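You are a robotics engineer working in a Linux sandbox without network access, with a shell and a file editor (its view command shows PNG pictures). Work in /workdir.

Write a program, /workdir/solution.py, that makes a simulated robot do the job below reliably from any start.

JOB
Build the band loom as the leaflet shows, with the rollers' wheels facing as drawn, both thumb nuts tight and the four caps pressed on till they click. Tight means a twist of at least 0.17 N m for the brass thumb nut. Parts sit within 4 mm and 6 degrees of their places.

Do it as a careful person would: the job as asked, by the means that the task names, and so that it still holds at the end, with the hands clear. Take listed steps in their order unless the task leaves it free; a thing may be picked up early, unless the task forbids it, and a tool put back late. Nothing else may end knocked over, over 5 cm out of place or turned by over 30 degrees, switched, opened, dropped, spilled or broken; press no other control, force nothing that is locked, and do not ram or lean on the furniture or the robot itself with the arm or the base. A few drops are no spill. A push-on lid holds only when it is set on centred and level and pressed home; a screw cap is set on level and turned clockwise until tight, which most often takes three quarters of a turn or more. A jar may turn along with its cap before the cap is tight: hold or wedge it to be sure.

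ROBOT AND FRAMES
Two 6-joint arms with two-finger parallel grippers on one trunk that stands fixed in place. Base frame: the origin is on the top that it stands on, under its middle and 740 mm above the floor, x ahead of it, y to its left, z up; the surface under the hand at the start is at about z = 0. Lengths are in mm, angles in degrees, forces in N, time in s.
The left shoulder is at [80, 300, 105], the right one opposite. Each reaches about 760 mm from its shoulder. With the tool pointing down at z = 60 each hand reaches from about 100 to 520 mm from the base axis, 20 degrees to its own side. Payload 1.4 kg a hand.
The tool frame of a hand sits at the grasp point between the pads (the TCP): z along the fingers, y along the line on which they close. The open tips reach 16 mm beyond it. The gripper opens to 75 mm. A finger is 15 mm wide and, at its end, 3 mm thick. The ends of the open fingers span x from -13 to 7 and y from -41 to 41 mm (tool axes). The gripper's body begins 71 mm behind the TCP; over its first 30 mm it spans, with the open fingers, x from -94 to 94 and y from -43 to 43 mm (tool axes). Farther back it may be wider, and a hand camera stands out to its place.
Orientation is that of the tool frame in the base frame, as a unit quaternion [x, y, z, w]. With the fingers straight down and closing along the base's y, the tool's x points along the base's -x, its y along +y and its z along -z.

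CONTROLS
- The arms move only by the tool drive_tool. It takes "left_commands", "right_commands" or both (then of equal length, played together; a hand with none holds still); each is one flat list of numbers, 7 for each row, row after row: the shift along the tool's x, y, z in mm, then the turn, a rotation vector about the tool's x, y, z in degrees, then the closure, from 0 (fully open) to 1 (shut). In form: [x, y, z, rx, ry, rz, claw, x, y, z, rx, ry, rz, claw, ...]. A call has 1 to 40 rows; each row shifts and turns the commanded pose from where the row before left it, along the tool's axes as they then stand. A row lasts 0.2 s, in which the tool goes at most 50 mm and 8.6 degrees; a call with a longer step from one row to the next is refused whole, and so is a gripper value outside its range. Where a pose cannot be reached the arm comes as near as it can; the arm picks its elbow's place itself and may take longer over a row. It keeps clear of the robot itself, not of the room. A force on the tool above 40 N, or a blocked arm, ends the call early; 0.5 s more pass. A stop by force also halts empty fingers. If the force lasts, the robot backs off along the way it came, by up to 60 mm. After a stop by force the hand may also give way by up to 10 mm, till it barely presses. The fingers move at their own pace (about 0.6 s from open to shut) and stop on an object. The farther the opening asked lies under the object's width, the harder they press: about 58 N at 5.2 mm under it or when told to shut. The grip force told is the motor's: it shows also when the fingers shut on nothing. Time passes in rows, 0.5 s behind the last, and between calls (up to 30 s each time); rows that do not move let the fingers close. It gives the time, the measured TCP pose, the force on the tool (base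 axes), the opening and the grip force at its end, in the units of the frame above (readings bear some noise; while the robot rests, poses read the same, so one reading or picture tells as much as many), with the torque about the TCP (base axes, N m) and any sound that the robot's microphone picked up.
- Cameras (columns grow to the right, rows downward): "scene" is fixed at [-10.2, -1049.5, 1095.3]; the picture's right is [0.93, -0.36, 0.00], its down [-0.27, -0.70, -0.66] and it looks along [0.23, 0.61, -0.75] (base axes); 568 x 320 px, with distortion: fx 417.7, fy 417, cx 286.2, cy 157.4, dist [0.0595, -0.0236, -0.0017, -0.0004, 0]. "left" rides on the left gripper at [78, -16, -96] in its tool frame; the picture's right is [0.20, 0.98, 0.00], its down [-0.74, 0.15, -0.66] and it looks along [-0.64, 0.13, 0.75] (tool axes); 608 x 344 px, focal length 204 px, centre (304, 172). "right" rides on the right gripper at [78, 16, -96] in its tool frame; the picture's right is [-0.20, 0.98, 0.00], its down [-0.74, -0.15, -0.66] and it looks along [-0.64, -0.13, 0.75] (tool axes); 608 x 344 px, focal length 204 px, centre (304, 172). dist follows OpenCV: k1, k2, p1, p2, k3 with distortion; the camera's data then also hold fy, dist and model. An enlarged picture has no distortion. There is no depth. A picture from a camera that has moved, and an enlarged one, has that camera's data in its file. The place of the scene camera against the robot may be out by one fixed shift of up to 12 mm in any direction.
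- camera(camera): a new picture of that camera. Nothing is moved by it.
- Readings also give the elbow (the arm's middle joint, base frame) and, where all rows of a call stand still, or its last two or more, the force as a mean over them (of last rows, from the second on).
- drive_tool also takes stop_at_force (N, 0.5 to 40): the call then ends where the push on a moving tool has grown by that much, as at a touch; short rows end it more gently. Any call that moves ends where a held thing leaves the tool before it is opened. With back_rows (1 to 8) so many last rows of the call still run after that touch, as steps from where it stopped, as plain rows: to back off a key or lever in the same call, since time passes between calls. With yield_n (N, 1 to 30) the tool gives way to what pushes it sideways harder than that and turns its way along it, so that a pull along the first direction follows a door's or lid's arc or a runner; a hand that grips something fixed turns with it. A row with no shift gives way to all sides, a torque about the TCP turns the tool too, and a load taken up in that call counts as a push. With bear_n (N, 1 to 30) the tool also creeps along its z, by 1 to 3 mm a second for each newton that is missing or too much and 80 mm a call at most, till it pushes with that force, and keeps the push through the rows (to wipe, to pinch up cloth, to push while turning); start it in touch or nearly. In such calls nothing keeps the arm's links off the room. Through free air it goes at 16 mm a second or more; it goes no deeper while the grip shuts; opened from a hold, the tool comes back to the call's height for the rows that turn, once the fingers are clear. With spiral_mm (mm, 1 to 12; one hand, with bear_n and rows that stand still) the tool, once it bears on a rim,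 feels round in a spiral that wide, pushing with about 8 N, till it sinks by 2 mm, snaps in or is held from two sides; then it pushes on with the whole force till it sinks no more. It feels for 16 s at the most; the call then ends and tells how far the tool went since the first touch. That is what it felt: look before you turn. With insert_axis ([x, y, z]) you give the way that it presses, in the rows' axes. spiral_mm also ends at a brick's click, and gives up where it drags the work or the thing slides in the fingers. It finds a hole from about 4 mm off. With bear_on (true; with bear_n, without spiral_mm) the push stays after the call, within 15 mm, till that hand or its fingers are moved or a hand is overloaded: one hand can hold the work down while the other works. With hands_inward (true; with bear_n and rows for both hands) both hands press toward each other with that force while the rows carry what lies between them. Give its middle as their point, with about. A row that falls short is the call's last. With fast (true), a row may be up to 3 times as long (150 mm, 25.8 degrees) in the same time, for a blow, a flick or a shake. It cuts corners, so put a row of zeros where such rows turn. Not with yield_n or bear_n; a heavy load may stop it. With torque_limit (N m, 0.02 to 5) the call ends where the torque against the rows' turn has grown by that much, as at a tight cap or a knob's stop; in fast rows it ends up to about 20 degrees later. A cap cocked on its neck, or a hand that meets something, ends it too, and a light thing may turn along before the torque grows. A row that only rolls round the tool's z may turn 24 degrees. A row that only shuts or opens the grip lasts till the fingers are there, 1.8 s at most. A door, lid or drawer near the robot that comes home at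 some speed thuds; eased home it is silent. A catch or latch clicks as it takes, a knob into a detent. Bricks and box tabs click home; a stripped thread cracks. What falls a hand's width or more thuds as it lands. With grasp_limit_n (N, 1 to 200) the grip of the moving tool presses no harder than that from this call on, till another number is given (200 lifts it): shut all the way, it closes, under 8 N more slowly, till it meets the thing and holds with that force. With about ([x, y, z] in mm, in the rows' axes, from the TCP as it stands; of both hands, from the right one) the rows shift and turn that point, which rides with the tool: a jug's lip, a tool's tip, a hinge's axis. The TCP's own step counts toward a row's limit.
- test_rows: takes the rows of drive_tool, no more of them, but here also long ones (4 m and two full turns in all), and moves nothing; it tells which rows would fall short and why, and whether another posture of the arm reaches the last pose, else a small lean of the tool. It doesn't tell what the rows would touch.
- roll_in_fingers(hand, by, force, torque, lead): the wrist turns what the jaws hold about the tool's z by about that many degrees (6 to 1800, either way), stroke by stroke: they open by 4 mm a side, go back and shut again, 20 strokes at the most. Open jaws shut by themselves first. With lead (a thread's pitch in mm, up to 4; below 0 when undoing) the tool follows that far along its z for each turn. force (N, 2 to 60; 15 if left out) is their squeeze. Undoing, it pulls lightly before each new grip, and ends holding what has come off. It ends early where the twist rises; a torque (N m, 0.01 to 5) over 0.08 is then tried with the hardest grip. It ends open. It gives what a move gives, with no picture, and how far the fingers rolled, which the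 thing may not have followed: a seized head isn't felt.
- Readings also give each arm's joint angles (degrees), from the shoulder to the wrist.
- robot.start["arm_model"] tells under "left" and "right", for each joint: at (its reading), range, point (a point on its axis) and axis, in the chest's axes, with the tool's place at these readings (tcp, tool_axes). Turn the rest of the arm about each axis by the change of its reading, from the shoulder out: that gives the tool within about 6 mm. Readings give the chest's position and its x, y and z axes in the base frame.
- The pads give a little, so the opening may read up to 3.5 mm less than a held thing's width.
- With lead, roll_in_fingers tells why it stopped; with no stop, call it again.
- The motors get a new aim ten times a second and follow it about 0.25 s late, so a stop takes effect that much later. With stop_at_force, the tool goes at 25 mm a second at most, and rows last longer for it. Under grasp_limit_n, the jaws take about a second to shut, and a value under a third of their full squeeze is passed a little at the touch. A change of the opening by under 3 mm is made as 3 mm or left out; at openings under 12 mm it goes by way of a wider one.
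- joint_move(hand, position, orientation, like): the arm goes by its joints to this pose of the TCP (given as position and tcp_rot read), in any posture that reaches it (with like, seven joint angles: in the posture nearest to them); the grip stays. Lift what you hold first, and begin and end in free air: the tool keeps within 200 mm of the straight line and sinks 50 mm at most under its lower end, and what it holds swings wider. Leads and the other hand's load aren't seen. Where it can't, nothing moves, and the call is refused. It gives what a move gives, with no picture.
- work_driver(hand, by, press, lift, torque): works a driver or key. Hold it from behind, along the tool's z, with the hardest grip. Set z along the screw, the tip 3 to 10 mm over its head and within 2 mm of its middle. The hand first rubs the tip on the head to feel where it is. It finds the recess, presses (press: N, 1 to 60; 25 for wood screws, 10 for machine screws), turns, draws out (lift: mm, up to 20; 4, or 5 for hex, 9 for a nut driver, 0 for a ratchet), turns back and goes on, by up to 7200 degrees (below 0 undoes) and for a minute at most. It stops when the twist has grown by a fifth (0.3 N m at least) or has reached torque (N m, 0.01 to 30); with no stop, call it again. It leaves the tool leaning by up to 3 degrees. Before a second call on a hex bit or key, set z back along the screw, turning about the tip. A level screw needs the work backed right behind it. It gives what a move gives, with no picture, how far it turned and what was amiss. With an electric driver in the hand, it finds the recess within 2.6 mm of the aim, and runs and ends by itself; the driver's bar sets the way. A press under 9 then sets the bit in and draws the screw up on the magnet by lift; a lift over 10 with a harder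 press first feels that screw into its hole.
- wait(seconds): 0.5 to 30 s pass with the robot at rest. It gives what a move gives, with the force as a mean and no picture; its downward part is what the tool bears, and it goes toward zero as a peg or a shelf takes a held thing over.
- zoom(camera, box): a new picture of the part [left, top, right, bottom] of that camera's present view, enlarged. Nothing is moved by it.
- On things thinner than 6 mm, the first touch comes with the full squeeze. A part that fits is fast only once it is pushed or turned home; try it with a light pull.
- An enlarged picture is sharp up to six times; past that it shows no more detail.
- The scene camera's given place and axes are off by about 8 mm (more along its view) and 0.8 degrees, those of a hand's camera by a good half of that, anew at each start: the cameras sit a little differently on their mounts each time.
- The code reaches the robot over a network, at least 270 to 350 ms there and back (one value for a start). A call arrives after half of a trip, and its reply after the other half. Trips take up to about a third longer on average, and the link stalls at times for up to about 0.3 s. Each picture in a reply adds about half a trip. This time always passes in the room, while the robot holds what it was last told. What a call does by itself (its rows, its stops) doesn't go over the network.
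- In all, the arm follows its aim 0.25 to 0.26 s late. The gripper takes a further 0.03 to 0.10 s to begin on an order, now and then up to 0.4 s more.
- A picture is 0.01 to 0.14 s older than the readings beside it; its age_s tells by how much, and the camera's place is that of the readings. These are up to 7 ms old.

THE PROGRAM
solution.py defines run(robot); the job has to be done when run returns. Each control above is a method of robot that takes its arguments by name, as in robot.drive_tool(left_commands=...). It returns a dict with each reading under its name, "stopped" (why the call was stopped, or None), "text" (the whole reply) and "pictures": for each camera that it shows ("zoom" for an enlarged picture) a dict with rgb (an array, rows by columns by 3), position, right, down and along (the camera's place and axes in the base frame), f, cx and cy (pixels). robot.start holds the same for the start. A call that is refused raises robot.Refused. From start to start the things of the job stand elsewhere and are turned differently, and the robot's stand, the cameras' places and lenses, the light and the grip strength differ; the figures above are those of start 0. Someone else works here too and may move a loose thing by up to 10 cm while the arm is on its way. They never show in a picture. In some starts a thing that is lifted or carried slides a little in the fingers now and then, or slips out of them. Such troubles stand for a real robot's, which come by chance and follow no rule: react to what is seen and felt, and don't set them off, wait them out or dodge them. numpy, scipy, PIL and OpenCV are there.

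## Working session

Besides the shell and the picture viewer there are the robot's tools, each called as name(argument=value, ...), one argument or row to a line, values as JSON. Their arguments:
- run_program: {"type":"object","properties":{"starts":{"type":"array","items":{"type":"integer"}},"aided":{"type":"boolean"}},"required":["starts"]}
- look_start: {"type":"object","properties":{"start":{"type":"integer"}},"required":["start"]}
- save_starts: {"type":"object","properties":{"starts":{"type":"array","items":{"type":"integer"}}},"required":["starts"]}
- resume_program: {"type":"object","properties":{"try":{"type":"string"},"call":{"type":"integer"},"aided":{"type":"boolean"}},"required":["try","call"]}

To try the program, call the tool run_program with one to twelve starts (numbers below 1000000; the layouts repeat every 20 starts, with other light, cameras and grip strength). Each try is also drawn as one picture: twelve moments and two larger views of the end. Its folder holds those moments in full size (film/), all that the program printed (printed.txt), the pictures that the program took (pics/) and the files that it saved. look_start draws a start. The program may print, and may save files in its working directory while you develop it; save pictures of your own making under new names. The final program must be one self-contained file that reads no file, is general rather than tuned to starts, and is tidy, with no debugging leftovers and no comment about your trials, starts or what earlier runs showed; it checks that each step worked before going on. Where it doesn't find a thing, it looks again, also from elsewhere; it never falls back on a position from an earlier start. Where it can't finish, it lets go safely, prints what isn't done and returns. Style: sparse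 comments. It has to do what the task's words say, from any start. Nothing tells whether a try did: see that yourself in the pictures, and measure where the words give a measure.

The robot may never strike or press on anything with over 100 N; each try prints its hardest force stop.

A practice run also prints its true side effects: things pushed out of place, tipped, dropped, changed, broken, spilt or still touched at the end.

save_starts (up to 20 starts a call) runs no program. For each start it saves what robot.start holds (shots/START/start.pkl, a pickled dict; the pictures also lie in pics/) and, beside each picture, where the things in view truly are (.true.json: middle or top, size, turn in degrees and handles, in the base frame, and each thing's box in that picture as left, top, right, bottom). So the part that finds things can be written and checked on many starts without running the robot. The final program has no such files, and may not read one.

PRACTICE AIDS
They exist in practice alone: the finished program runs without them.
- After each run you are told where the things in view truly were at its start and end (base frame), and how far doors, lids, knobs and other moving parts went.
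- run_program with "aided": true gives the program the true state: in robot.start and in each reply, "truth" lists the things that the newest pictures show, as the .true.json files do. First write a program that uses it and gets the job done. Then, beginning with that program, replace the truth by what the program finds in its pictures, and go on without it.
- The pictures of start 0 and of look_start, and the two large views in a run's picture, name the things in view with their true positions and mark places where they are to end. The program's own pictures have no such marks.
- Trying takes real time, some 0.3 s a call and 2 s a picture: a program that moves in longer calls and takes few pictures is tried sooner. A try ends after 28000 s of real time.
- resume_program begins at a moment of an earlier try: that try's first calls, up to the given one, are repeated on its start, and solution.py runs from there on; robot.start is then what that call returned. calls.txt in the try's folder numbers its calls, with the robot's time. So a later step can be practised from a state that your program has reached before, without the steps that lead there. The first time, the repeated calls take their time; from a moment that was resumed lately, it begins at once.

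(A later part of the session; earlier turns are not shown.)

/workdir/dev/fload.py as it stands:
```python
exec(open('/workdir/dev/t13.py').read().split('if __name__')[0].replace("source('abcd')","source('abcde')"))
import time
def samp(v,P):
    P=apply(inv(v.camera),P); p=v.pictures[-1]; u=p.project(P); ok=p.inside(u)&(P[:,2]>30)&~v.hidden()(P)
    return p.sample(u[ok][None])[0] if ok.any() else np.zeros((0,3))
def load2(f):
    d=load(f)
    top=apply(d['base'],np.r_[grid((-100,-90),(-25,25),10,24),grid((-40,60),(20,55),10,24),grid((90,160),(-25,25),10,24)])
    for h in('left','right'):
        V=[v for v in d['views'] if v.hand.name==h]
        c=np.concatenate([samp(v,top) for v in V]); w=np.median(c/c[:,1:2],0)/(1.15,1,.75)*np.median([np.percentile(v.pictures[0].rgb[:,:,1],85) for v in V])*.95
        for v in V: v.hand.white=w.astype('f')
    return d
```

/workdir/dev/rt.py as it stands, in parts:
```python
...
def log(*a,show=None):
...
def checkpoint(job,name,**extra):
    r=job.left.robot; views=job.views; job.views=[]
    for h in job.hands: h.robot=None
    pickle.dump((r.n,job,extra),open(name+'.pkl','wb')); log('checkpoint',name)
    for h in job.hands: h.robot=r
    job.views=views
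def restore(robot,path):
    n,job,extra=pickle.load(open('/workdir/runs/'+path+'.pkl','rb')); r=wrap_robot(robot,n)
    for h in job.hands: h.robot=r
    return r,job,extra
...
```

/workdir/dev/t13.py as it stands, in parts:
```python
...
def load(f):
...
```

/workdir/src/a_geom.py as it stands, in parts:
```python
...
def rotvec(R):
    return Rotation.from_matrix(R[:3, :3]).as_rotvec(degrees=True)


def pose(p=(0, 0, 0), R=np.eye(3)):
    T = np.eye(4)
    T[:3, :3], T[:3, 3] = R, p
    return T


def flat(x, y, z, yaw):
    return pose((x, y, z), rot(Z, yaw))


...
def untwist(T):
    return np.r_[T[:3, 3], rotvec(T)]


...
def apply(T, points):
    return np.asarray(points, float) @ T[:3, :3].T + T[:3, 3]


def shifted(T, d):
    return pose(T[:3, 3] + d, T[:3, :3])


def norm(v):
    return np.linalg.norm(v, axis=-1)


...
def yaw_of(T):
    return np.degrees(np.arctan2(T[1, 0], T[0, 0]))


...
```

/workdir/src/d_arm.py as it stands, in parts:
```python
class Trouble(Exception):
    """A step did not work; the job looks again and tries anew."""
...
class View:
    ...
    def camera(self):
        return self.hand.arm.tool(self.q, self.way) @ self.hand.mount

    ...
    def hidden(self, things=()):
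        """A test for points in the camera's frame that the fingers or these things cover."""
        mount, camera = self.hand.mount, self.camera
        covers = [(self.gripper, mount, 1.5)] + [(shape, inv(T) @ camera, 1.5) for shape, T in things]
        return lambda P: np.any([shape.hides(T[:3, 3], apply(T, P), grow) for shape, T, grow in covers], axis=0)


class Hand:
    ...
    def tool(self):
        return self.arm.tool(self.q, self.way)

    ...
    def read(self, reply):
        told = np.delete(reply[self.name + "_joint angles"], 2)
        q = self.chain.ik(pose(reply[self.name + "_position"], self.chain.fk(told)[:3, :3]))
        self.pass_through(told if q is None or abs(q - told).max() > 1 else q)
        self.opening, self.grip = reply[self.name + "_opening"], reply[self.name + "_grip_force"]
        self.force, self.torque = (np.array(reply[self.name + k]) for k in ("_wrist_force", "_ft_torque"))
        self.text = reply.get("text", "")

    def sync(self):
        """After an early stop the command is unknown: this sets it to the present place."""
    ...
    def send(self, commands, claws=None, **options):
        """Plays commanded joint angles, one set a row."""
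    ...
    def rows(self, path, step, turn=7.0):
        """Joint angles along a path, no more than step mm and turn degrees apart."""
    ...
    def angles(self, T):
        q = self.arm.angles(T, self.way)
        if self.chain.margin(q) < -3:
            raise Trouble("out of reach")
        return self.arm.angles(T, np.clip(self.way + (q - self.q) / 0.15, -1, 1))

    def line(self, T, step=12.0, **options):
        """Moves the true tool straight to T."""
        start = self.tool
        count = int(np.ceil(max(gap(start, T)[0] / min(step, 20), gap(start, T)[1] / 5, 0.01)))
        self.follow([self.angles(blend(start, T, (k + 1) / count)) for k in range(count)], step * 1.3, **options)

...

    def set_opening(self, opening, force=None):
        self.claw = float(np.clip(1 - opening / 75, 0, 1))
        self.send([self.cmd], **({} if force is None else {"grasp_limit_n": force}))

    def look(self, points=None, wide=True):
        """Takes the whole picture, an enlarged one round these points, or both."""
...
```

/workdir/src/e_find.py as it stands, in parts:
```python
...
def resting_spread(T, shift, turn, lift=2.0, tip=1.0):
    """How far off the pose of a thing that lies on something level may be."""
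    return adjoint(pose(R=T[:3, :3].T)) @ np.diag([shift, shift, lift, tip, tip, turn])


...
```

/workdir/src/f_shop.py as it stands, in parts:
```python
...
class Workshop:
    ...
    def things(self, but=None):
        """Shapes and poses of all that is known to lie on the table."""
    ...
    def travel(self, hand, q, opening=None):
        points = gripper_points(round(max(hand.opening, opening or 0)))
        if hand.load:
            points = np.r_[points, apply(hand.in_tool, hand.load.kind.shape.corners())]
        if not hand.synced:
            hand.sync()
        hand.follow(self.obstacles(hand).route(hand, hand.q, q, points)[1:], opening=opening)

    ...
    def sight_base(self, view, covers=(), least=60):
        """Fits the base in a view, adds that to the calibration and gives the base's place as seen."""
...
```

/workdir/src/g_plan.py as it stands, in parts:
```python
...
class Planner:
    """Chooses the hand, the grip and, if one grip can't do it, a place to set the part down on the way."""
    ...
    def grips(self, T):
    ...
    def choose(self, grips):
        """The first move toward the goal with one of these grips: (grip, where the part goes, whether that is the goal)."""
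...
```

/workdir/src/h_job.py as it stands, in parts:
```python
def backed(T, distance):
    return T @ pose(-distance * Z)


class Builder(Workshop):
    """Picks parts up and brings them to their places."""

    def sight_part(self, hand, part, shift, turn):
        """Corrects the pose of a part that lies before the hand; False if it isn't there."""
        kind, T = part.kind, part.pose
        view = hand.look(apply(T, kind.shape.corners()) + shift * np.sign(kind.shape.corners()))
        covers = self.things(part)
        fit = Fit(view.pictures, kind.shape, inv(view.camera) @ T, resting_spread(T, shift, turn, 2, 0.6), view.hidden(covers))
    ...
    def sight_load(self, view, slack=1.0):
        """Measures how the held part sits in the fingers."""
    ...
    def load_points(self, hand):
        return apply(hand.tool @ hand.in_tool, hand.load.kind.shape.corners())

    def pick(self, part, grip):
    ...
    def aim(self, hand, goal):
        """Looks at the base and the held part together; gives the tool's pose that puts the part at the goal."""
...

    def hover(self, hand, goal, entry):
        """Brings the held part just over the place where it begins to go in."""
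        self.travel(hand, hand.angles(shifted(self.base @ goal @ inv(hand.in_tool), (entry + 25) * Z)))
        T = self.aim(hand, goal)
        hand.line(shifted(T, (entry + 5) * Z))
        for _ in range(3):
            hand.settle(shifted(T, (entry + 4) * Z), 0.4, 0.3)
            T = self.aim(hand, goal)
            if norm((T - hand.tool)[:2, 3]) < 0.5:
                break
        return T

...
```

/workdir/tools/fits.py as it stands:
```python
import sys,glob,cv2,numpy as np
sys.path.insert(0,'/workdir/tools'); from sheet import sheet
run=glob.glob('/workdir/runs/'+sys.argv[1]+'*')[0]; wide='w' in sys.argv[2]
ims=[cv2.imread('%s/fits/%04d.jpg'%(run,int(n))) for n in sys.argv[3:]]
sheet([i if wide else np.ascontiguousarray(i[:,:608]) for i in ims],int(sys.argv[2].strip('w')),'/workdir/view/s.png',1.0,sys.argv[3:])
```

View /workdir/start0/pics/000_scene.png

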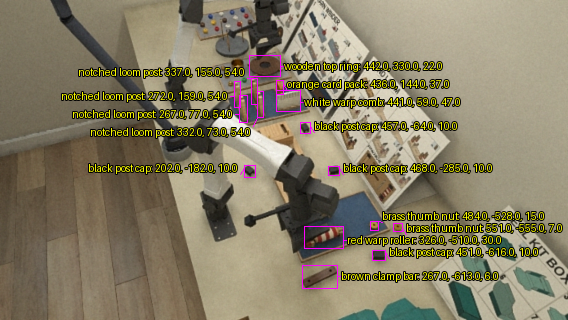

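```bash
cd /workdir && ls view | head -50; ls; tail -40 runs/018_start9/log.txt; cat runs/018_start9/printed.txt | tail -5; ls shots | head -30; python3 -c "
import json,glob
f=sorted(glob.glob('shots/9/pics/*.true.json'))
print(f)
d=json.load(open(f[-1]))
print(type(d))
for t in (d if isinstance(d,list) else d.get('things',d)): print(str(t)[:260])
"
```

```text
008_start11.pkl
008_start11.png
008_start11b.pkl
008_start7.pkl
008_start7.png
008_start7b.pkl
a.png
b.png
c.png
o0.txt
o1.txt
s.png
s2.png
sc1.png
sc2.png
scene0.pkl
scene1.pkl
scene10.pkl
scene11.pkl
scene13.pkl
scene14.pkl
scene15.pkl
scene16.pkl
scene17.pkl
scene19.pkl
scene4.pkl
scene5.pkl
scene7.pkl
scene8.pkl
scene9.pkl
v13.pkl
dev
pics
runs
shots
solution.py
src
start0
tools
view
86 load 0.94 48 [-0.01  0.01  0.01  0.14  0.03 -0.04]
86 sight left 0.96 300 [ 0.57 -0.4   0.65 -0.05  0.03 -0.03]
86 off [-0.57  0.18 23.14 -0.22  0.08 -0.12]
91 load 0.94 48 [-0.01  0.01 -0.01  0.07  0.02 -0.01]
91 sight left 0.97 303 [-0.8   0.71  0.24 -0.05  0.06  0.09]
91 off [ 0.5  -1.04 24.17 -0.13  0.11 -0.22]
91 checkpoint posthover
91 up [-0.04 -0.01 -4.53  4.55 -0.01 -0.04]
92 vert [ 0.21  0.14 -0.3   0.44  0.13  0.07] [ 0.25 -1.01  0.39 -0.18  0.22 -0.09]
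93 vert [ 0.14  0.13  0.11 -0.06  0.03  0.1 ] [ 0.4  -0.72 -1.31 -0.14  0.11 -0.06]
94 vert [ 0.    0.08  0.3  -0.19  0.03  0.06] [-0.31 -0.51 -1.82 -0.14  0.11  0.02]
95 vert [-0.09  0.08 -0.26  0.27  0.03 -0.03] [ 0.07 -0.05  0.68 -0.04  0.05 -0.05]
96 vert [-0.1   0.08 -0.25  0.35  0.03 -0.04] [-0.2  -0.39  0.58 -0.12  0.11 -0.05]
97 vert [-0.16  0.19  0.09  0.32  0.01 -0.2 ] [-1.21 -1.29 -1.7  -0.42  0.36 -0.13]
98 vert [-0.21  0.2  -0.29  0.38  0.02 -0.15] [-0.58  0.01  0.01 -0.18  0.17 -0.05]
99 vert [-0.12  0.12  0.06  0.2   0.02 -0.16] [-1.09 -0.59 -1.12 -0.26  0.23 -0.06]
100 vert fast [ 0.04  0.08  0.09  0.23  0.02 -0.2 ] [-1.26 -0.75 -0.93 -0.27  0.24 -0.07]
101 vert fast [-0.01  0.14  0.25 -0.1   0.02  0.05] [-0.87 -0.34 -2.01 -0.22  0.18  0.08]
102 vert fast [-0.04  0.14 -0.73  0.48  0.02  0.02] [ 0.37  1.13  2.4   0.1  -0.07  0.05]
103 vert fast [-0.09  0.15 -0.06  0.09  0.03  0.07] [-0.46  0.12 -0.7  -0.14  0.11  0.09]
104 vert fast [-0.07  0.16 -0.31  0.45  0.01 -0.01] [-0.7  -0.2   0.3  -0.22  0.17  0.04]
105 vert fast [-0.05  0.07 -0.14  0.17  0.02  0.01] [-0.4   0.19  0.17 -0.06  0.05  0.05]
106 vert fast [0.05 0.08 0.   0.11 0.02 0.01] [-0.7  -0.14 -0.53 -0.14  0.11  0.06]
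107 vert fast [ 0.07  0.14 -0.56  0.32  0.02  0.13] [ 0.32  1.06  1.7   0.08 -0.07  0.14]
108 oblique [-0.09  0.11  0.22  0.05  0.13 -0.03] [-1.83 -0.19 -1.71 -0.24  0.28  0.1 ]
109 oblique [-0.1   0.15 -0.34  0.47  0.02 -0.14] [-0.58 -0.17  0.52 -0.2   0.13 -0.07]
110 oblique [-0.03  0.16 -0.46  0.09 -0.08  0.23] [ 1.41  0.8   1.12  0.04 -0.25  0.13]
111 oblique [ 0.03 -0.04  0.21 -0.2   0.03  0.09] [ 0.12 -0.3  -0.58 -0.   -0.05  0.01]
112 oblique [ 0.04  0.09  0.16 -0.27 -0.07  0.1 ] [ 0.66 -0.08 -1.19 -0.07 -0.12 -0.  ]
113 oblique [ 0.08 -0.02  0.47 -0.26 -0.08 -0.06] [-0.19 -1.09 -1.88 -0.2   0.   -0.13]
114 oblique [ 0.05  0.    0.22 -0.14  0.13  0.11] [-0.28 -0.31 -0.88 -0.02  0.09  0.04]
115 oblique [ 0.08 -0.02  1.01 -0.7   0.02  0.14] [-0.83 -1.5  -4.29 -0.28  0.14  0.06]
116 oblique slow [-0.18  0.14  0.43 -0.19  0.03 -0.22] [-1.56 -0.23 -2.78 -0.26  0.2  -0.04]
117 oblique slow [-0.11  0.08 -0.32  0.42 -0.18 -0.05] [ 0.31 -0.82  0.91 -0.24 -0.03 -0.07]
118 oblique slow [-0.06  0.24 -0.15  0.21  0.01 -0.  ] [ 0.34 -0.71 -0.91 -0.24  0.16 -0.06]
119 oblique slow [ 0.1  -0.07  0.73 -0.68  0.23  0.16] [ 0.07 -0.72 -2.7   0.07  0.12  0.03]
120 oblique slow [ 0.06 -0.25  0.11 -0.27  0.12  0.32] [ 1.05 -0.2   1.26  0.27 -0.2   0.13]
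121 oblique slow [ 0.2  -0.21 -0.26  0.25  0.32  0.46] [ 0.22 -0.34  2.57  0.22  0.06  0.3 ]
122 oblique slow [ 0.17 -0.07 -0.14  0.11  0.22  0.33] [ 0.5  -0.38  1.21  0.12  0.04  0.16]
123 oblique slow [ 0.04  0.31 -0.88  0.67  0.11 -0.  ] [ 1.23  0.17  1.89 -0.04  0.09 -0.09]
0
1
10
11
12
13
14
15
16
17
18
19
2
3
4
5
6
7
8
9
['shots/9/pics/000_left.true.json', 'shots/9/pics/000_right.true.json', 'shots/9/pics/000_scene.true.json']
<class 'dict'>
{'name': 'notched loom post', 'centre': [262.0, 266.0, 54.0], 'size': [50.0, 12.0, 92.0], 'yaw': -92.0, 'tilt': 0, 'foot_top_z': [8.0, 100.0], 'box': [189, 259, 215, 306]}
{'name': 'notched loom post', 'centre': [327.0, 264.0, 54.0], 'size': [50.0, 12.0, 92.0], 'yaw': -92.0, 'tilt': 0, 'foot_top_z': [8.0, 100.0], 'box': [169, 237, 198, 284]}
{'name': 'notched loom post', 'centre': [259.0, 184.0, 54.0], 'size': [50.0, 12.0, 92.0], 'yaw': -92.0, 'tilt': 0, 'foot_top_z': [8.0, 100.0], 'box': [243, 232, 253, 259]}
{'name': 'green cloth roller', 'centre': [316.0, -336.0, 30.0], 'size': [36.0, 124.0, 36.0], 'yaw': -89.0, 'tilt': 8, 'foot_top_z': [10.0, 50.0], 'box': [352, 138, 395, 162]}
{'name': 'red warp roller', 'centre': [317.0, -408.0, 30.0], 'size': [36.0, 124.0, 36.0], 'yaw': -89.0, 'tilt': 8, 'foot_top_z': [10.0, 50.0], 'box': [367, 128, 409, 151]}
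{'name': 'white warp comb', 'centre': [433.0, 171.0, 47.0], 'size': [8.0, 90.0, 78.0], 'yaw': -92.0, 'tilt': 0, 'foot_top_z': [8.0, 86.0]}
{'name': 'orange card pack', 'centre': [427.0, 255.0, 37.0], 'size': [58.0, 12.0, 58.0], 'yaw': -92.0, 'tilt': 0, 'foot_top_z': [8.0, 66.0], 'box': [142, 221, 175, 255]}
{'name': 'brown clamp bar', 'centre': [324.0, -510.0, 6.0], 'size': [22.0, 100.0, 12.0], 'yaw': 129.0, 'tilt': 0, 'foot_top_z': [0.0, 12.0], 'box': [385, 126, 421, 135]}
{'name': 'black post cap', 'centre': [182.0, -102.0, 10.0], 'size': [32.0, 22.0, 20.0], 'yaw': 143.0, 'tilt': 0, 'foot_top_z': [0.0, 20.0], 'box': [354, 210, 369, 227]}
{'name': 'black post cap', 'centre': [221.0, -36.0, 10.0], 'size': [32.0, 22.0, 20.0], 'yaw': -115.0, 'tilt': 0, 'foot_top_z': [0.0, 20.0], 'box': [320, 217, 338, 233]}
{'name': 'black post cap', 'centre': [508.0, -82.0, 10.0], 'size': [32.0, 22.0, 20.0], 'yaw': -157.0, 'tilt': 0, 'foot_top_z': [0.0, 20.0], 'box': [248, 159, 263, 171]}
{'name': 'black post cap', 'centre': [479.0, -220.0, 10.0], 'size': [32.0, 22.0, 20.0], 'yaw': 112.0, 'tilt': 0, 'foot_top_z': [0.0, 20.0], 'box': [293, 142, 304, 155]}
{'name': 'brass thumb nut', 'centre': [467.0, -134.0, 7.0], 'size': [25.0, 25.0, 13.0], 'yaw': -159.0, 'tilt': 0, 'foot_top_z': [0.0, 13.0], 'box': [276, 159, 285, 167]}
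{'name': 'brass thumb nut', 'centre': [478.0, -510.0, 7.0], 'size': [25.0, 25.0, 13.0], 'yaw': 5.0, 'tilt': 0, 'foot_top_z': [0.0, 13.0], 'box': [356, 110, 364, 117]}
{'name': 'blue parts rack', 'centre': [365.0, 221.0, 10.0], 'size': [170.0, 290.0, 20.0], 'yaw': -92.0, 'tilt': 0, 'foot_top_z': [0.0, 20.0], 'box': [118, 210, 272, 322]}
{'name': 'blue parts board', 'centre': [373.0, -371.0, 16.0], 'size': [160.0, 290.0, 31.0], 'yaw': -89.0, 'tilt': 0, 'foot_top_z': [0.0, 31.0], 'box': [305, 115, 422, 176]}
```

```bash
cd /workdir; ls pics | head; ls runs/018_start9; cat runs/018_start9/calls.txt | tail -5
```

```text
calls.txt
film
film.png
fits
log.pkl
log.txt
pics
posthover.pkl
printed.txt
solution.py
119 247.1 s drive_tool
120 250.3 s drive_tool
121 253.6 s drive_tool
122 256.9 s drive_tool
123 260.1 s drive_tool
```

```bash
cd /workdir && python3 tools/fits.py 018 2w 86 91 && cat dev/replay.py dev/offl.py
```

```text
exec(open('/workdir/dev/rt.py').read())
sys.path.insert(0,'/workdir/tools'); from sheet import sheet
def log(*a,show=None): pass
built.log=log
def overlay(pic,shape,T,hidden=None,scale=1,im=None,col=(0,0,255)):
    if im is None: im=cv2.resize(np.ascontiguousarray(pic.rgb[:,:,::-1]).astype(np.uint8),None,fx=scale,fy=scale,interpolation=cv2.INTER_CUBIC)
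    e=shape.seen_from(inv(T)[:3,3]); P=apply(T,e[:,0]); ok=P[:,2]>10
    if hidden: ok&=~hidden(P)
    for u,v in (pic.project(P[ok])+0.5)*scale-0.5:
        if abs(u)<1e4 and abs(v)<1e4: cv2.circle(im,(int(round(u*16)),int(round(v*16))),14,col,-1,cv2.LINE_AA,4)
    return im
def state(path): return pickle.load(open('/workdir/runs/'+path+'.pkl','rb'))[1]
_L={}
def calls(run):
    if run not in _L: _L[run]={n:(name,kw,r) for n,name,kw,r in devlog.load('/workdir/runs/'+run)}
    return _L[run]
def view_at(run,w,n):
    """view whose wide picture is call n"""
    L=calls(run); h=w.hands[L[n][1]['camera']=='right']; k=n
    while h.name+'_opening' not in L[k][2]: k-=1
    h.read(L[k][2]); h.way=np.zeros(6)
    data=[L[n-1][2]['pictures']['zoom']] if L[n-1][0]=='zoom' else []
    data.append(list(L[n][2]['pictures'].values())[0])
    return View(h,[Picture(d) for d in data])
exec(open('/workdir/dev/fload.py').read().replace("source('abcde')","source('abcdefg')"))
VERB=[True]
def log(*a,show=None):
    if VERB[0]: print('  ',*a)
class FakeRobot:
    def __init__(s,st): s.start=pickle.load(open(f'/workdir/shots/{st}/start.pkl','rb'))
def shop(f,cls=None):
    d=load2(f); w=(cls or Workshop)(FakeRobot(d['st'])); w.calibration=Calibration([h.arm for h in w.hands],d['base']); w.views=d['views']; w.st=d['st']
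    for h in w.hands: h.q=np.array([-45,-18,98,72,90,0.])
    return w
def cached(f,cls=None):
    w=shop(f,cls); c=pickle.load(open(f'/workdir/view/scene{w.st}.pkl','rb')); K={k.name:k for k in STOCK}
    w.rack,w.board=c['rack'],c['board']; w.parts=[Part(K[n],T) for n,T in c['parts']]; w.fence(); return w
```

View /workdir/view/s.png

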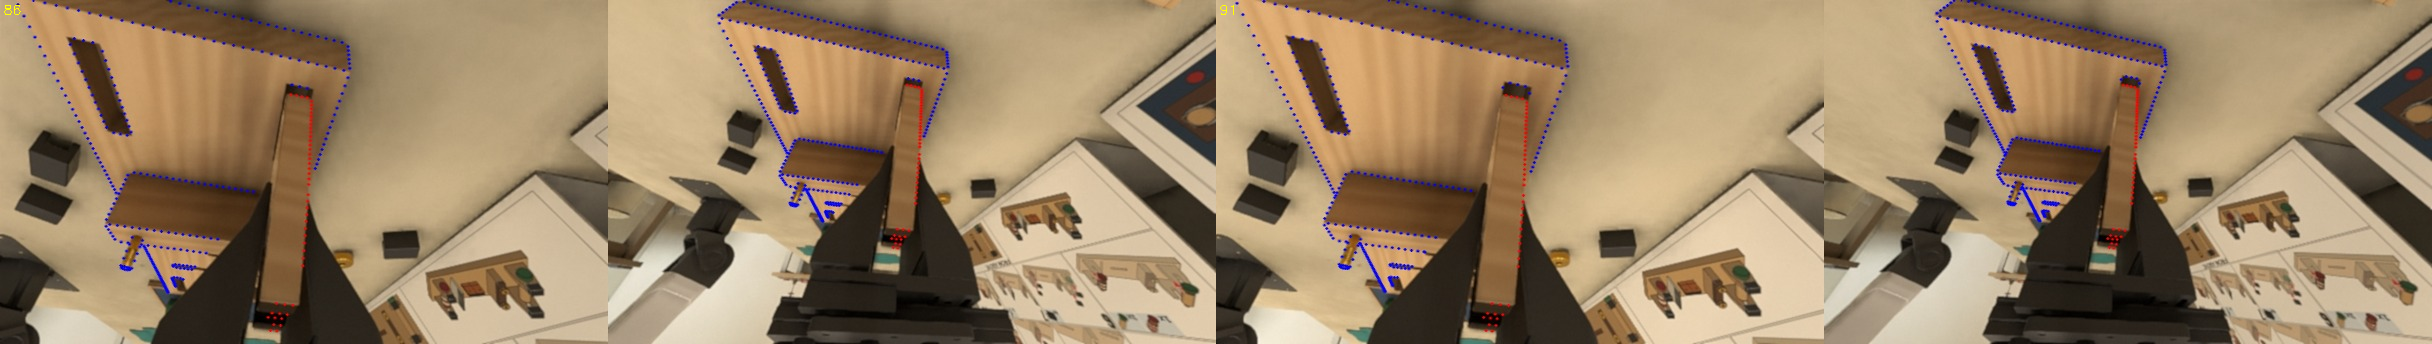

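```bash
cd /workdir && cat > solution.py <<'EOF'
exec(open('/workdir/dev/rt.py').read())
def run(robot):
    robot,w,e=restore(robot,'018_start9/posthover'); T,goal,grip=e['T'],e['goal'],e['grip']; hand=grip.hand
    rng=np.random.default_rng(0)
    def foot():
        D=inv(T@hand.in_tool)@hand.tool@hand.in_tool
        return np.r_[apply(D,(0,0,-46))+(0,0,54),rotvec(D)]
    ang=lambda z,d=np.zeros(3): hand.arm.angles(shifted(T,(z-8)*Z+d))
    up=ang(44)-ang(24); lead=-np.sign(up)*hand.FRICTION*(abs(up)>.6); bias=np.zeros(6)
    for k in range(40):
        d=np.r_[rng.uniform(-1,1,2)*(k>3)*0.7,0]
        c=lambda z: ang(z,d)+lead+bias
        hand.send([hand.cmd+(c(42)-hand.cmd)*t for t in (.3,.6,1,1)]+[c(37),c(32),c(28),c(28)])
        a=foot(); err=hand.q-ang(28,d); bias=bias-err*(0.8 if k<2 else 0.3)
        hand.send([c(24),c(20),c(16),c(16)])
        b=foot()
        log('peck',a,'->',b,'IN' if b[2]<21.5 else '')
EOF
```

```text
(no output)
```

resume_program(
  try="runs/018_start9",
  call=91,
)

```text
start 9: the program ran to its end; ended at 343 s after 80 calls; force stops 0; side effects: lm cheek3 is still touched; picture: runs/019_start9/film.png
truly, at the start (base frame, mm): notched loom post middle [262.0, 266.0, 54.0], turned -92.0 degrees; notched loom post middle [327.0, 264.0, 54.0], turned -92.0 degrees; notched loom post middle [259.0, 184.0, 54.0], turned -92.0 degrees; green cloth roller middle [316.0, -336.0, 30.0], turned -89.0 degrees; red warp roller middle [317.0, -408.0, 30.0], turned -89.0 degrees; white warp comb middle [433.0, 171.0, 47.0], turned -92.0 degrees; orange card pack middle [427.0, 255.0, 37.0], turned -92.0 degrees; brown clamp bar middle [324.0, -510.0, 6.0], turned 129.0 degrees; black post cap middle [182.0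, -102.0, 10.0], turned 143.0 degrees; black post cap middle [221.0, -36.0, 10.0], turned -115.0 degrees; black post cap middle [508.0, -82.0, 10.0], turned -157.0 degrees; black post cap middle [479.0, -220.0, 10.0], turned 112.0 degrees; brass thumb nut middle [467.0, -134.0, 7.0], turned -159.0 degrees; brass thumb nut middle [478.0, -510.0, 7.0], turned 5.0 degrees; blue parts rack middle [365.0, 221.0, 10.0], turned -92.0 degrees; blue parts board middle [373.0, -371.0, 16.0], turned -89.0 degrees
truly, at the end (base frame, mm): notched loom post middle [262.0, 266.0, 54.0], turned -92.0 degrees; notched loom post middle [327.0, 264.0, 54.0], turned -92.0 degrees; notched loom post middle [259.0, 184.0, 54.0], turned -92.0 degrees; notched loom post middle [378.0, 45.0, 68.0], turned -90.0 degrees; green cloth roller middle [316.0, -336.0, 30.0], turned -89.0 degrees; red warp roller middle [317.0, -408.0, 30.0], turned -89.0 degrees; white warp comb middle [433.0, 171.0, 47.0], turned -92.0 degrees; orange card pack middle [427.0, 255.0, 37.0], turned -92.0 degrees; brown clamp bar middle [324.0, -510.0, 6.0], turned 129.0 degrees; black post cap middle [182.0, -102.0, 10.0], turned 143.0 degrees; black post cap middle [221.0, -36.0, 10.0], turned -115.0 degrees; black post cap middle [508.0, -82.0, 10.0], turned -157.0 degrees; black post cap middle [479.0, -220.0, 10.0], turned 112.0 degrees; brass thumb nut middle [467.0, -134.0, 7.0], turned -159.0 degrees; brass thumb nut middle [478.0, -510.0, 7.0], turned 5.0 degrees; loom base middle [332.0, -90.0, 44.0], turned -90.0 degrees
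```

```bash
cd /workdir && cat runs/019*/log.txt
```

```text
93 peck [ 0.34 -0.73 26.88 -0.06  0.11 -0.06] -> [ 0.41 -0.45 18.7   0.26 -0.13 -0.15] IN
95 peck [-0.4  -1.63 26.79 -0.03  0.11 -0.16] -> [ 1.36  0.63 23.65  0.36 -0.21 -0.12] 
97 peck [ 0.92 -0.05 31.06  0.14 -0.02 -0.21] -> [ 0.24 -0.33 17.95  0.21 -0.07 -0.17] IN
99 peck [ 0.33 -0.61 29.2  -0.15  0.06 -0.1 ] -> [ 0.41  0.11 19.39  0.12 -0.07 -0.08] IN
101 peck [ 0.31  0.   29.36 -0.   -0.05 -0.09] -> [ 0.26  0.22 18.41  0.08 -0.12 -0.07] IN
103 peck [ 1.44  1.41 31.11  0.16 -0.18 -0.08] -> [ 0.39  0.4  17.91  0.08 -0.12 -0.07] IN
105 peck [-0.27 -0.65 26.8  -0.23  0.12 -0.02] -> [-0.13 -0.19 16.2  -0.   -0.05 -0.06] IN
107 peck [-0.42 -0.83 25.79 -0.24  0.13 -0.06] -> [-0.19 -0.24 15.8  -0.01 -0.05 -0.1 ] IN
109 peck [-0.06 -0.39 27.4  -0.23  0.13 -0.07] -> [ 0.52  0.57 17.5   0.08 -0.12 -0.07] IN
111 peck [ 0.12 -0.17 27.98 -0.16  0.07 -0.07] -> [-0.05 -0.09 15.78 -0.   -0.05 -0.09] IN
113 peck [-0.29 -0.69 28.06 -0.24  0.13 -0.04] -> [-0.12 -0.16 16.81 -0.08  0.   -0.07] IN
115 peck [-0.67 -1.15 26.06 -0.31  0.19 -0.02] -> [-0.23 -0.34 15.92  0.07 -0.11 -0.07] IN
117 peck [-0.65 -1.14 26.37 -0.32  0.19 -0.05] -> [-0.08 -0.12 16.73  0.07 -0.11 -0.03] IN
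119 peck [-0.57 -1.01 26.44 -0.24  0.13 -0.06] -> [-0.16 -0.22 14.74  0.06 -0.1  -0.05] IN
121 peck [-0.31 -0.74 27.8  -0.01 -0.05 -0.05] -> [-0.07 -0.   17.92  0.25 -0.23 -0.08] IN
123 peck [ 0.76  0.34 29.81  0.19 -0.28 -0.08] -> [-0.05  0.37 19.33  0.29 -0.34 -0.07] IN
125 peck [-0.8  -0.76 27.32 -0.03 -0.1  -0.07] -> [-0.49 -0.1  16.74  0.2  -0.27 -0.09] IN
127 peck [-1.66 -1.82 25.84 -0.27  0.09 -0.05] -> [-1.37 -1.15 24.72 -0.02 -0.01  0.16] 
129 peck [-0.43 -0.47 29.22  0.17 -0.23  0.09] -> [-0.16  0.11 19.85  0.34 -0.36  0.13] IN
131 peck [ 0.69  0.95 33.27  0.36 -0.36  0.04] -> [-0.12  0.28 19.03  0.35 -0.36  0.07] IN
133 peck [ 0.35  0.61 29.82  0.35 -0.35  0.07] -> [ 0.11  0.59 18.83  0.43 -0.42  0.1 ] IN
135 peck [ 0.56  0.83 31.52  0.28 -0.3   0.06] -> [ 0.16  0.63 19.13  0.35 -0.36  0.07] IN
137 peck [-0.81 -0.81 27.43 -0.12  0.01  0.04] -> [-0.03  0.38 17.82  0.35 -0.35  0.05] IN
139 peck [-0.51 -0.47 27.87 -0.04 -0.05  0.03] -> [-0.37 -0.03 17.42  0.19 -0.23  0.09] IN
141 peck [-1.38 -0.83 27.71 -0.04  0.1   0.09] -> [-1.74 -0.57 24.42  0.1   0.11  0.11] 
143 peck [ 0.8   2.32 30.55  0.49 -0.19  0.11] -> [-0.28  0.47 18.91  0.19 -0.1   0.07] IN
145 peck [-0.1   0.49 28.51  0.03  0.03  0.06] -> [-0.43  0.29 17.21  0.17 -0.08  0.02] IN
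147 peck [-0.63 -0.16 26.79 -0.06  0.1   0.05] -> [-0.35  0.51 14.81  0.25 -0.15  0.07] IN
149 peck [-1.23 -0.92 26.32 -0.21  0.21  0.11] -> [-0.44  0.33 16.65  0.11 -0.04  0.11] IN
151 peck [-0.76 -0.37 27.33 -0.13  0.15  0.06] -> [-0.46  0.2  17.23  0.09 -0.04  0.17] IN
153 peck [-0.27  0.22 27.91  0.02  0.03  0.06] -> [-0.17  0.41 16.72  0.16 -0.09  0.09] IN
155 peck [ 0.    0.4  27.56 -0.05  0.08  0.06] -> [-0.42  0.13 16.42  0.11 -0.04  0.09] IN
157 peck [-0.94 -0.78 26.29 -0.14  0.16  0.07] -> [-0.37  0.24 13.73  0.17 -0.09  0.06] IN
159 peck [-1.64 -1.66 25.13 -0.37  0.34  0.05] -> [-1.35 -1.3  24.73  0.18 -0.1   0.04] 
161 peck [ 0.28  0.65 31.02  0.41 -0.27  0.06] -> [-0.1   0.49 18.31  0.33 -0.21  0.09] IN
163 peck [-1.25 -1.29 27.9  -0.06  0.1   0.05] -> [-1.42 -1.38 24.42  0.11 -0.04  0.07] 
165 peck [-0.14  0.12 30.62  0.41 -0.27  0.06] -> [ 0.04  0.67 17.61  0.33 -0.21  0.06] IN
167 peck [-0.44 -0.14 26.21  0.17 -0.08  0.04] -> [ 0.03  0.69 17.52  0.41 -0.27  0.05] IN
169 peck [-0.96 -0.83 27.5   0.03  0.04 -0.01] -> [-0.28  0.28 15.71  0.33 -0.21  0.08] IN
171 peck [ 0.06  0.42 28.    0.25 -0.14  0.02] -> [ 0.07  0.69 19.    0.25 -0.15  0.09] IN
```

```bash
cd /workdir
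python3 - <<'EOF'
s=open('src/h_job.py').read()
a=s.index('    def hover(')
s=s[:a]+'''    def insert(self, hand, goal, entry, tries=14):
        """Feels the held part into its place; where it lands on a rim, lifts it and aims anew."""
        self.travel(hand, hand.angles(shifted(self.base @ goal @ inv(hand.in_tool), (entry + 25) * Z)))
        stroke, level = Stroke(hand, self.aim(hand, goal)), entry
        for k in range(tries):
            nudge = self.random.normal(size=3) * min(0.8, 0.15 * max(0, k - 2))
            stroke.go(level + (14 if level > entry - 3 else 7), level + 4)
            stroke.steer(self.aim(hand, goal), nudge, 0.8 if k < 2 else 0.5)
            if stroke.miss() > 1.3 and k % 4 < 3:
                continue
            level = stroke.sink()
            log("sunk", level)
            if level < 2:
                return stroke
            level = min(level, entry)
        raise Trouble("it does not go in")

    def release(self, hand, grip):
        hand.relax()
        hand.load = None
        hand.set_opening(grip.opening)
        hand.line(backed(hand.tool, grip.stand_off))

    def set_down(self, hand, grip, T):
        """Stands the held part on the table."""
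        part = hand.load
        self.travel(hand, hand.angles(shifted(T @ inv(hand.in_tool), 30 * Z)))
        self.sight_load(hand.look(self.load_points(hand)))
        stroke = Stroke(hand, T @ inv(hand.in_tool))
        stroke.go(20, 8)
        stroke.steer(stroke.T, np.zeros(3), 0.8)
        stroke.go(-5)
        log("down", stroke.height())
        part.pose = hand.tool @ hand.in_tool
        self.release(hand, grip)
        part.pose = flat(*part.pose[:2, 3], 0, yaw_of(part.pose @ inv(T))) @ pose(T[2, 3] * Z, T[:3, :3])
        self.sight_part(hand, part, 3, 3)
'''
s=s.replace('''class Builder(Workshop):''','''class Stroke:
    """Moves a tool up and down over the pose T, and learns by how much the joints lag on the way down."""

    def __init__(self, hand, T):
        self.hand, self.T = hand, T
        down = self.angles(0) - self.angles(20)
        self.lead = np.sign(down) * hand.FRICTION * (abs(down) > 0.6)

    def angles(self, height):
        q = self.hand.arm.angles(shifted(self.T, height * Z), self.hand.way)
        if q is None:
            raise Trouble("out of reach")
        return q

    def height(self):
        return ((self.hand.tool - self.T) @ self.hand.in_tool)[2, 3]

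    def miss(self):
        """How far the part's farthest foot corner is off sideways."""
        corners = self.hand.load.kind.shape.corners()
        here, there = (apply(T @ self.hand.in_tool, corners) for T in (self.hand.tool, self.T))
        return norm((here - there)[there[:, 2] < there[:, 2].min() + 3, :2]).max()

    def go(self, *heights, **options):
        if not self.hand.synced:
            self.hand.sync()
        commands = [self.hand.cmd]
        for height in heights:
            commands += self.hand.rows([commands[-1], self.angles(height) + self.lead], 4.5, 3)
            commands.append(commands[-1])
        self.asked = heights[-1]
        self.hand.send(commands[1:], **options)

    def steer(self, T, nudge, gain):
        self.lead += gain * (self.angles(self.asked) - self.hand.q)
        self.T = T @ self.hand.in_tool
        self.T = pose(self.T[:3, 3] + nudge * (1, 1, 0), rot(Z, 0.5 * nudge[2]) @ self.T[:3, :3]) @ inv(self.hand.in_tool)
        log("steer", self.height(), "miss", self.miss())

    def sink(self, push=8.0):
        """Goes down for as long as the part follows; gives the height at which it rests."""
        while True:
            before = self.height()
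            self.go(max(before - push - 3, -push))
            log("  sink", before, self.height(), self.miss(), self.hand.force)
            if self.height() - self.asked > push / 2 and before - self.height() < 2.5 or self.asked == -push:
                return self.height()


class Builder(Workshop):''')
open('src/h_job.py','w').write(s)
s=open('src/d_arm.py').read()
s=s.replace('''    def set_opening(''','''    def relax(self):
        """Takes the push off whatever the tool bears on."""
        if self.synced:
            self.send(self.rows([self.cmd, self.q], 6) + [self.q])
        else:
            self.sync()

    def set_opening(''')
open('src/d_arm.py','w').write(s)
EOF
cat > solution.py <<'EOF'
exec(open('/workdir/dev/rt.py').read())
def put(w,kind,goal,entry,deep=0):
    part=min([p for p in w.parts if p.kind is kind and p.goal is None],key=lambda p:norm((p.pose-w.base@goal)[:3,3]))
    for _ in range(3):
        pl=Planner(w,part,goal); grip,T,final=pl.choose(pl.grips(part.pose)); hand=grip.hand
        w.pick(part,grip)
        if final: break
        w.set_down(hand,grip,T)
    goal=inv(w.base)@T
    s=w.insert(hand,goal,entry)
    for z in range(-8,-8-deep,-4):
        s.go(z); log('deep',z,s.height(),hand.force,[l for l in hand.text.split('\n') if 'sound' in l or 'click' in l])
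    hand.relax(); log('relaxed',s.height())
    T=w.aim(hand,goal)
    w.release(hand,grip); part.goal=shifted(goal,s.height()*0*Z); part.goal=inv(w.base)@T@hand.in_tool
    view=hand.look(apply(w.base@goal,kind.shape.corners()*1.3))
    base=w.sight_base(view,w.things()[1:])
    fit=Fit(view.pictures,kind.shape,inv(view.camera)@base@goal,resting_spread(goal,1,1,5,1),view.hidden(w.things(part)))
    log('placed',kind.name,fit.score,fit.count,untwist(inv(base)@view.camera@fit.pose),show=(view,fit))
    part.goal=inv(base)@view.camera@fit.pose
def run(robot):
    robot,w,_=restore(robot,'013_start9/up')
    put(w,BAR,pose((-66,0,70.5)),21.5,4); checkpoint(w,'bar')
    for k,(x,y) in enumerate(POST_SLOTS):
        put(w,POST,pose((x,y,54)),16,16); checkpoint(w,'post%d'%k)
EOF
```

```text
(no output)
```

resume_program(
  try="runs/013_start9",
  call=54,
)

```text
start 9: the program crashed; ended at 423 s after 217 calls; force stops 0; side effects: none; picture: runs/020_start9/film.png
truly, at the start (base frame, mm): notched loom post middle [262.0, 266.0, 54.0], turned -92.0 degrees; notched loom post middle [327.0, 264.0, 54.0], turned -92.0 degrees; notched loom post middle [259.0, 184.0, 54.0], turned -92.0 degrees; green cloth roller middle [316.0, -336.0, 30.0], turned -89.0 degrees; red warp roller middle [317.0, -408.0, 30.0], turned -89.0 degrees; white warp comb middle [433.0, 171.0, 47.0], turned -92.0 degrees; orange card pack middle [427.0, 255.0, 37.0], turned -92.0 degrees; brown clamp bar middle [324.0, -510.0, 6.0], turned 129.0 degrees; black post cap middle [182.0, -102.0, 10.0], turned 143.0 degrees; black post cap middle [221.0, -36.0, 10.0], turned -115.0 degrees; black post cap middle [508.0, -82.0, 10.0], turned -157.0 degrees; black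 post cap middle [479.0, -220.0, 10.0], turned 112.0 degrees; brass thumb nut middle [467.0, -134.0, 7.0], turned -159.0 degrees; brass thumb nut middle [478.0, -510.0, 7.0], turned 5.0 degrees; blue parts rack middle [365.0, 221.0, 10.0], turned -92.0 degrees; blue parts board middle [373.0, -371.0, 16.0], turned -89.0 degrees
truly, at the end (base frame, mm): notched loom post middle [262.0, 266.0, 54.0], turned -92.0 degrees; notched loom post middle [378.0, -225.0, 55.0], turned -90.0 degrees; notched loom post middle [286.0, 45.0, 55.0], turned -90.0 degrees; notched loom post middle [378.0, 45.0, 55.0], turned -90.0 degrees; green cloth roller middle [316.0, -336.0, 30.0], turned -89.0 degrees; red warp roller middle [317.0, -408.0, 30.0], turned -89.0 degrees; white warp comb middle [433.0, 171.0, 47.0], turned -92.0 degrees; orange card pack middle [427.0, 255.0, 37.0], turned -92.0 degrees; brown clamp bar middle [332.0, -24.0, 73.0], turned 90.0 degrees; black post cap middle [182.0, -102.0, 10.0], turned 143.0 degrees; black post cap middle [221.0, -36.0, 10.0], turned -115.0 degrees; black post cap middle [508.0, -82.0, 10.0], turned -157.0 degrees; black post cap middle [479.0, -220.0, 10.0], turned 112.0 degrees; brass thumb nut middle [467.0, -134.0, 7.0], turned -159.0 degrees; brass thumb nut middle [478.0, -510.0, 7.0], turned 5.0 degrees; blue parts rack middle [365.0, 221.0, 10.0], turned -92.0 degrees
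truly, parts that move: teal kit box left back ear turns from 90 (shut) to 0 (open) degrees: 0 at the start, 0 to 0 on the way, 0 at the end
Traceback (most recent call last):
  File "solution.py", line 25, in run
    put(w,POST,pose((x,y,54)),16,16); checkpoint(w,'post%d'%k)
    ~~~^^^^^^^^^^^^^^^^^^^^^^^^^^^^^
  File "solution.py", line 6, in put
    w.pick(part,grip)
    ~~~~~~^^^^^^^^^^^
  File "built", line 1505, in pick
built.Trouble: the part is not where it was
```

```bash
cd /workdir && grep -v -E "^[0-9]+ (sight|load|arrived|settled|part)" runs/020*/log.txt | cut -c1-130
```

```text
54 plan bar right final 4.1 tilt 8 w 22
67 shut 20.9 55.7 [-0.28 -0.06  0.17  0.04 -0.2   0.22]
73 off [ 4.37 -0.12 45.31  0.14 -0.41  0.3 ]
76 off [ 1.73  2.63 21.5   0.91  0.47  0.31]
76 steer 21.5 miss 3.42
79 off [-0.64  0.78 23.06  0.44  0.04 -0.15]
79 steer 23.06 miss 1.16
80   sink 23.06 12.03 1.03 [3.4 3.2 1.8]
81   sink 12.03 9.07 1.25 [4.6 4.5 5.8]
82   sink 9.07 8.98 1.26 [4.2 4.6 7.2]
82 sunk 8.98
85 off [-0.9  -0.25 16.85 -0.55 -0.7  -0.12]
85 steer 16.85 miss 0.96
86   sink 16.85 11.98 1.18 [0.5 1.2 0.7]
87   sink 11.98 8.19 1.21 [1.8 1.3 3.5]
88   sink 8.19 4.84 1.1 [0.6 0.6 2.2]
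89   sink 4.84 0.63 0.65 [0.2 0.2 0.2]
90   sink 0.63 0.2 0.65 [1.4 0.9 3.5]
90 sunk 0.2
91 deep -8 0.1 [0.9 0.2 3.7] []
92 relaxed 0.53
94 off [-0.49 -0.23  0.47 -0.57 -0.71 -0.1 ]
99 placed bar 0.9 122 [-65.71  -0.3   71.41  -0.09   0.96 179.87]
99 checkpoint bar
99 plan post left final 3.7 tilt 16 w 12
113 shut 11.2 55.7 [ 0.31 -0.22 -1.26 -0.08 -0.01  0.02]
119 off [-0.53 -1.72 40.19  0.14  0.17 -0.19]
122 off [-0.64 -2.01 21.52 -0.17  0.34 -0.23]
122 steer 21.52 miss 2.42
125 off [ 0.2  -1.7  20.04 -0.25  0.11 -0.26]
125 steer 20.04 miss 2.0
128 off [ 0.14  0.73 21.44 -0.   -0.2  -0.02]
128 steer 21.44 miss 0.83
129   sink 21.44 9.19 0.65 [ 0.  -1.7  2.7]
130   sink 9.19 -0.31 0.83 [-3.1  2.6  1.9]
131   sink -0.31 -0.55 0.84 [ 3.4 -2.7  6.8]
131 sunk -0.55
132 deep -8 -0.56 [ 3.6 -3.2  7.9] []
133 deep -12 -0.78 [ 3.3 -3.2  9.2] []
134 deep -16 -0.88 [ 3.2 -2.6 10.6] []
135 deep -20 -1.25 [ 0.5 -1.2 11.2] []
136 relaxed -0.14
138 off [-0.58 -0.24 -0.4   0.74 -1.09  0.12]
143 placed post 0.98 58 [-135.15   46.28   53.28    0.16   -0.17   -0.01]
143 checkpoint post0
143 plan post left final 4.4 tilt 8 w 12
155 shut 11.2 56.1 [-0.32  0.33  0.07  0.03 -0.09 -0.04]
161 off [-2.28  0.67 40.58 -0.26  0.53  0.25]
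164 off [-2.81 -0.08 17.68 -0.31  0.36  0.13]
164 steer 17.67 miss 3.16
167 off [-1.57  0.68 19.36 -0.37  0.22  0.09]
167 steer 19.36 miss 1.81
170 off [-2.29 -0.38 16.79 -0.56  0.45  0.07]
170 steer 16.79 miss 2.82
173 off [-2.19 -0.72 16.65 -0.63  0.5   0.06]
173 steer 16.65 miss 2.7
174   sink 16.65 15.91 2.15 [ 3.9 -3.5  8.2]
174 sunk 15.91
177 off [-0.46  0.33 24.85  0.53  0.03  0.05]
177 steer 24.85 miss 1.55
180 off [-0.95 -0.93 20.28  0.32 -0.06 -0.02]
180 steer 20.28 miss 1.61
183 off [ 0.34 -0.67 21.65  0.35 -0.3  -0.23]
183 steer 21.65 miss 0.63
184   sink 21.65 12.45 0.75 [0.1 0.  0.8]
185   sink 12.45 2.79 0.51 [ 0.4 -0.5  1.1]
186   sink 2.79 -1.63 0.71 [ 2.2 -1.9  6.8]
186 sunk -1.63
187 deep -8 -1.63 [ 2.2 -2.2  6.5] []
188 deep -12 -1.77 [ 2.4 -3.6  9.1] []
189 deep -16 -2.08 [ 1.5 -3.2 10.3] []
190 deep -20 -2.35 [ 2.3 -1.7 11.5] []
191 relaxed -1.34
193 off [ 0.27 -0.22 -1.15  0.61 -0.1  -0.11]
198 placed post 0.98 60 [-135.08  -45.89   53.33   -0.18   -0.19    0.14]
198 checkpoint post1
198 plan post left [130.   0.] -4.3 tilt 8 w 12
210 shut 11.2 55.9 [ 0.17 -0.13  0.04 -0.15 -0.13 -0.04]
217 steer 6.36 miss 2.59
218 down -3.28
223 plan post right final 3.8 tilt 8 w 12
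235 shut 11.3 55.8 [-1.23  0.11  0.35  0.19 -0.21  0.05]
241 off [-3.12 -0.34 43.79  0.1   0.37 -0.07]
244 off [-2.25 -0.48 19.93  0.01  0.18 -0.17]
244 steer 19.93 miss 2.48
247 off [-0.6  -1.07 17.59 -0.28  0.04 -0.19]
247 steer 17.59 miss 1.53
250 off [ 0.17 -1.57 19.5  -0.45 -0.1   0.28]
250 steer 19.5 miss 2.06
253 off [ 0.02 -0.5  18.67 -0.14 -0.02  0.28]
253 steer 18.67 miss 0.75
254   sink 18.67 9.51 0.98 [0.  0.  0.9]
255   sink 9.51 -0.37 0.75 [-0.3  0.9  1.5]
256   sink -0.37 -1.76 0.85 [2.5 1.6 7.5]
256 sunk -1.76
257 deep -8 -1.76 [3.1 0.8 7.4] []
258 deep -12 -1.97 [3.8 1.7 9.2] []
259 deep -16 -2.24 [ 1.3  1.  11.7] []
260 deep -20 -2.54 [ 2.2  1.7 14. ] []
261 relaxed -1.23
263 off [ 0.22  0.06 -1.31  0.5  -0.24  0.1 ]
268 placed post 0.98 105 [135.54  46.26  53.37  -0.1    0.38   0.28]
268 checkpoint post2
268 plan post right final -5.3 tilt 40 w 12
```

```bash
cd /workdir && tail -3 runs/020*/log.txt; ls runs/020*/fits | tail -3; python3 tools/fits.py 020 1w 223 $(ls runs/020*/fits | tail -1 | sed 's/.jpg//')
```

```text
268 checkpoint post2
268 plan post right final -5.3 tilt 40 w 12
271 part post 0.44 106 0.18 [ 3.59 -8.6  -2.62  0.44 -0.03  4.22]
0263.jpg
0268.jpg
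0271.jpg
```

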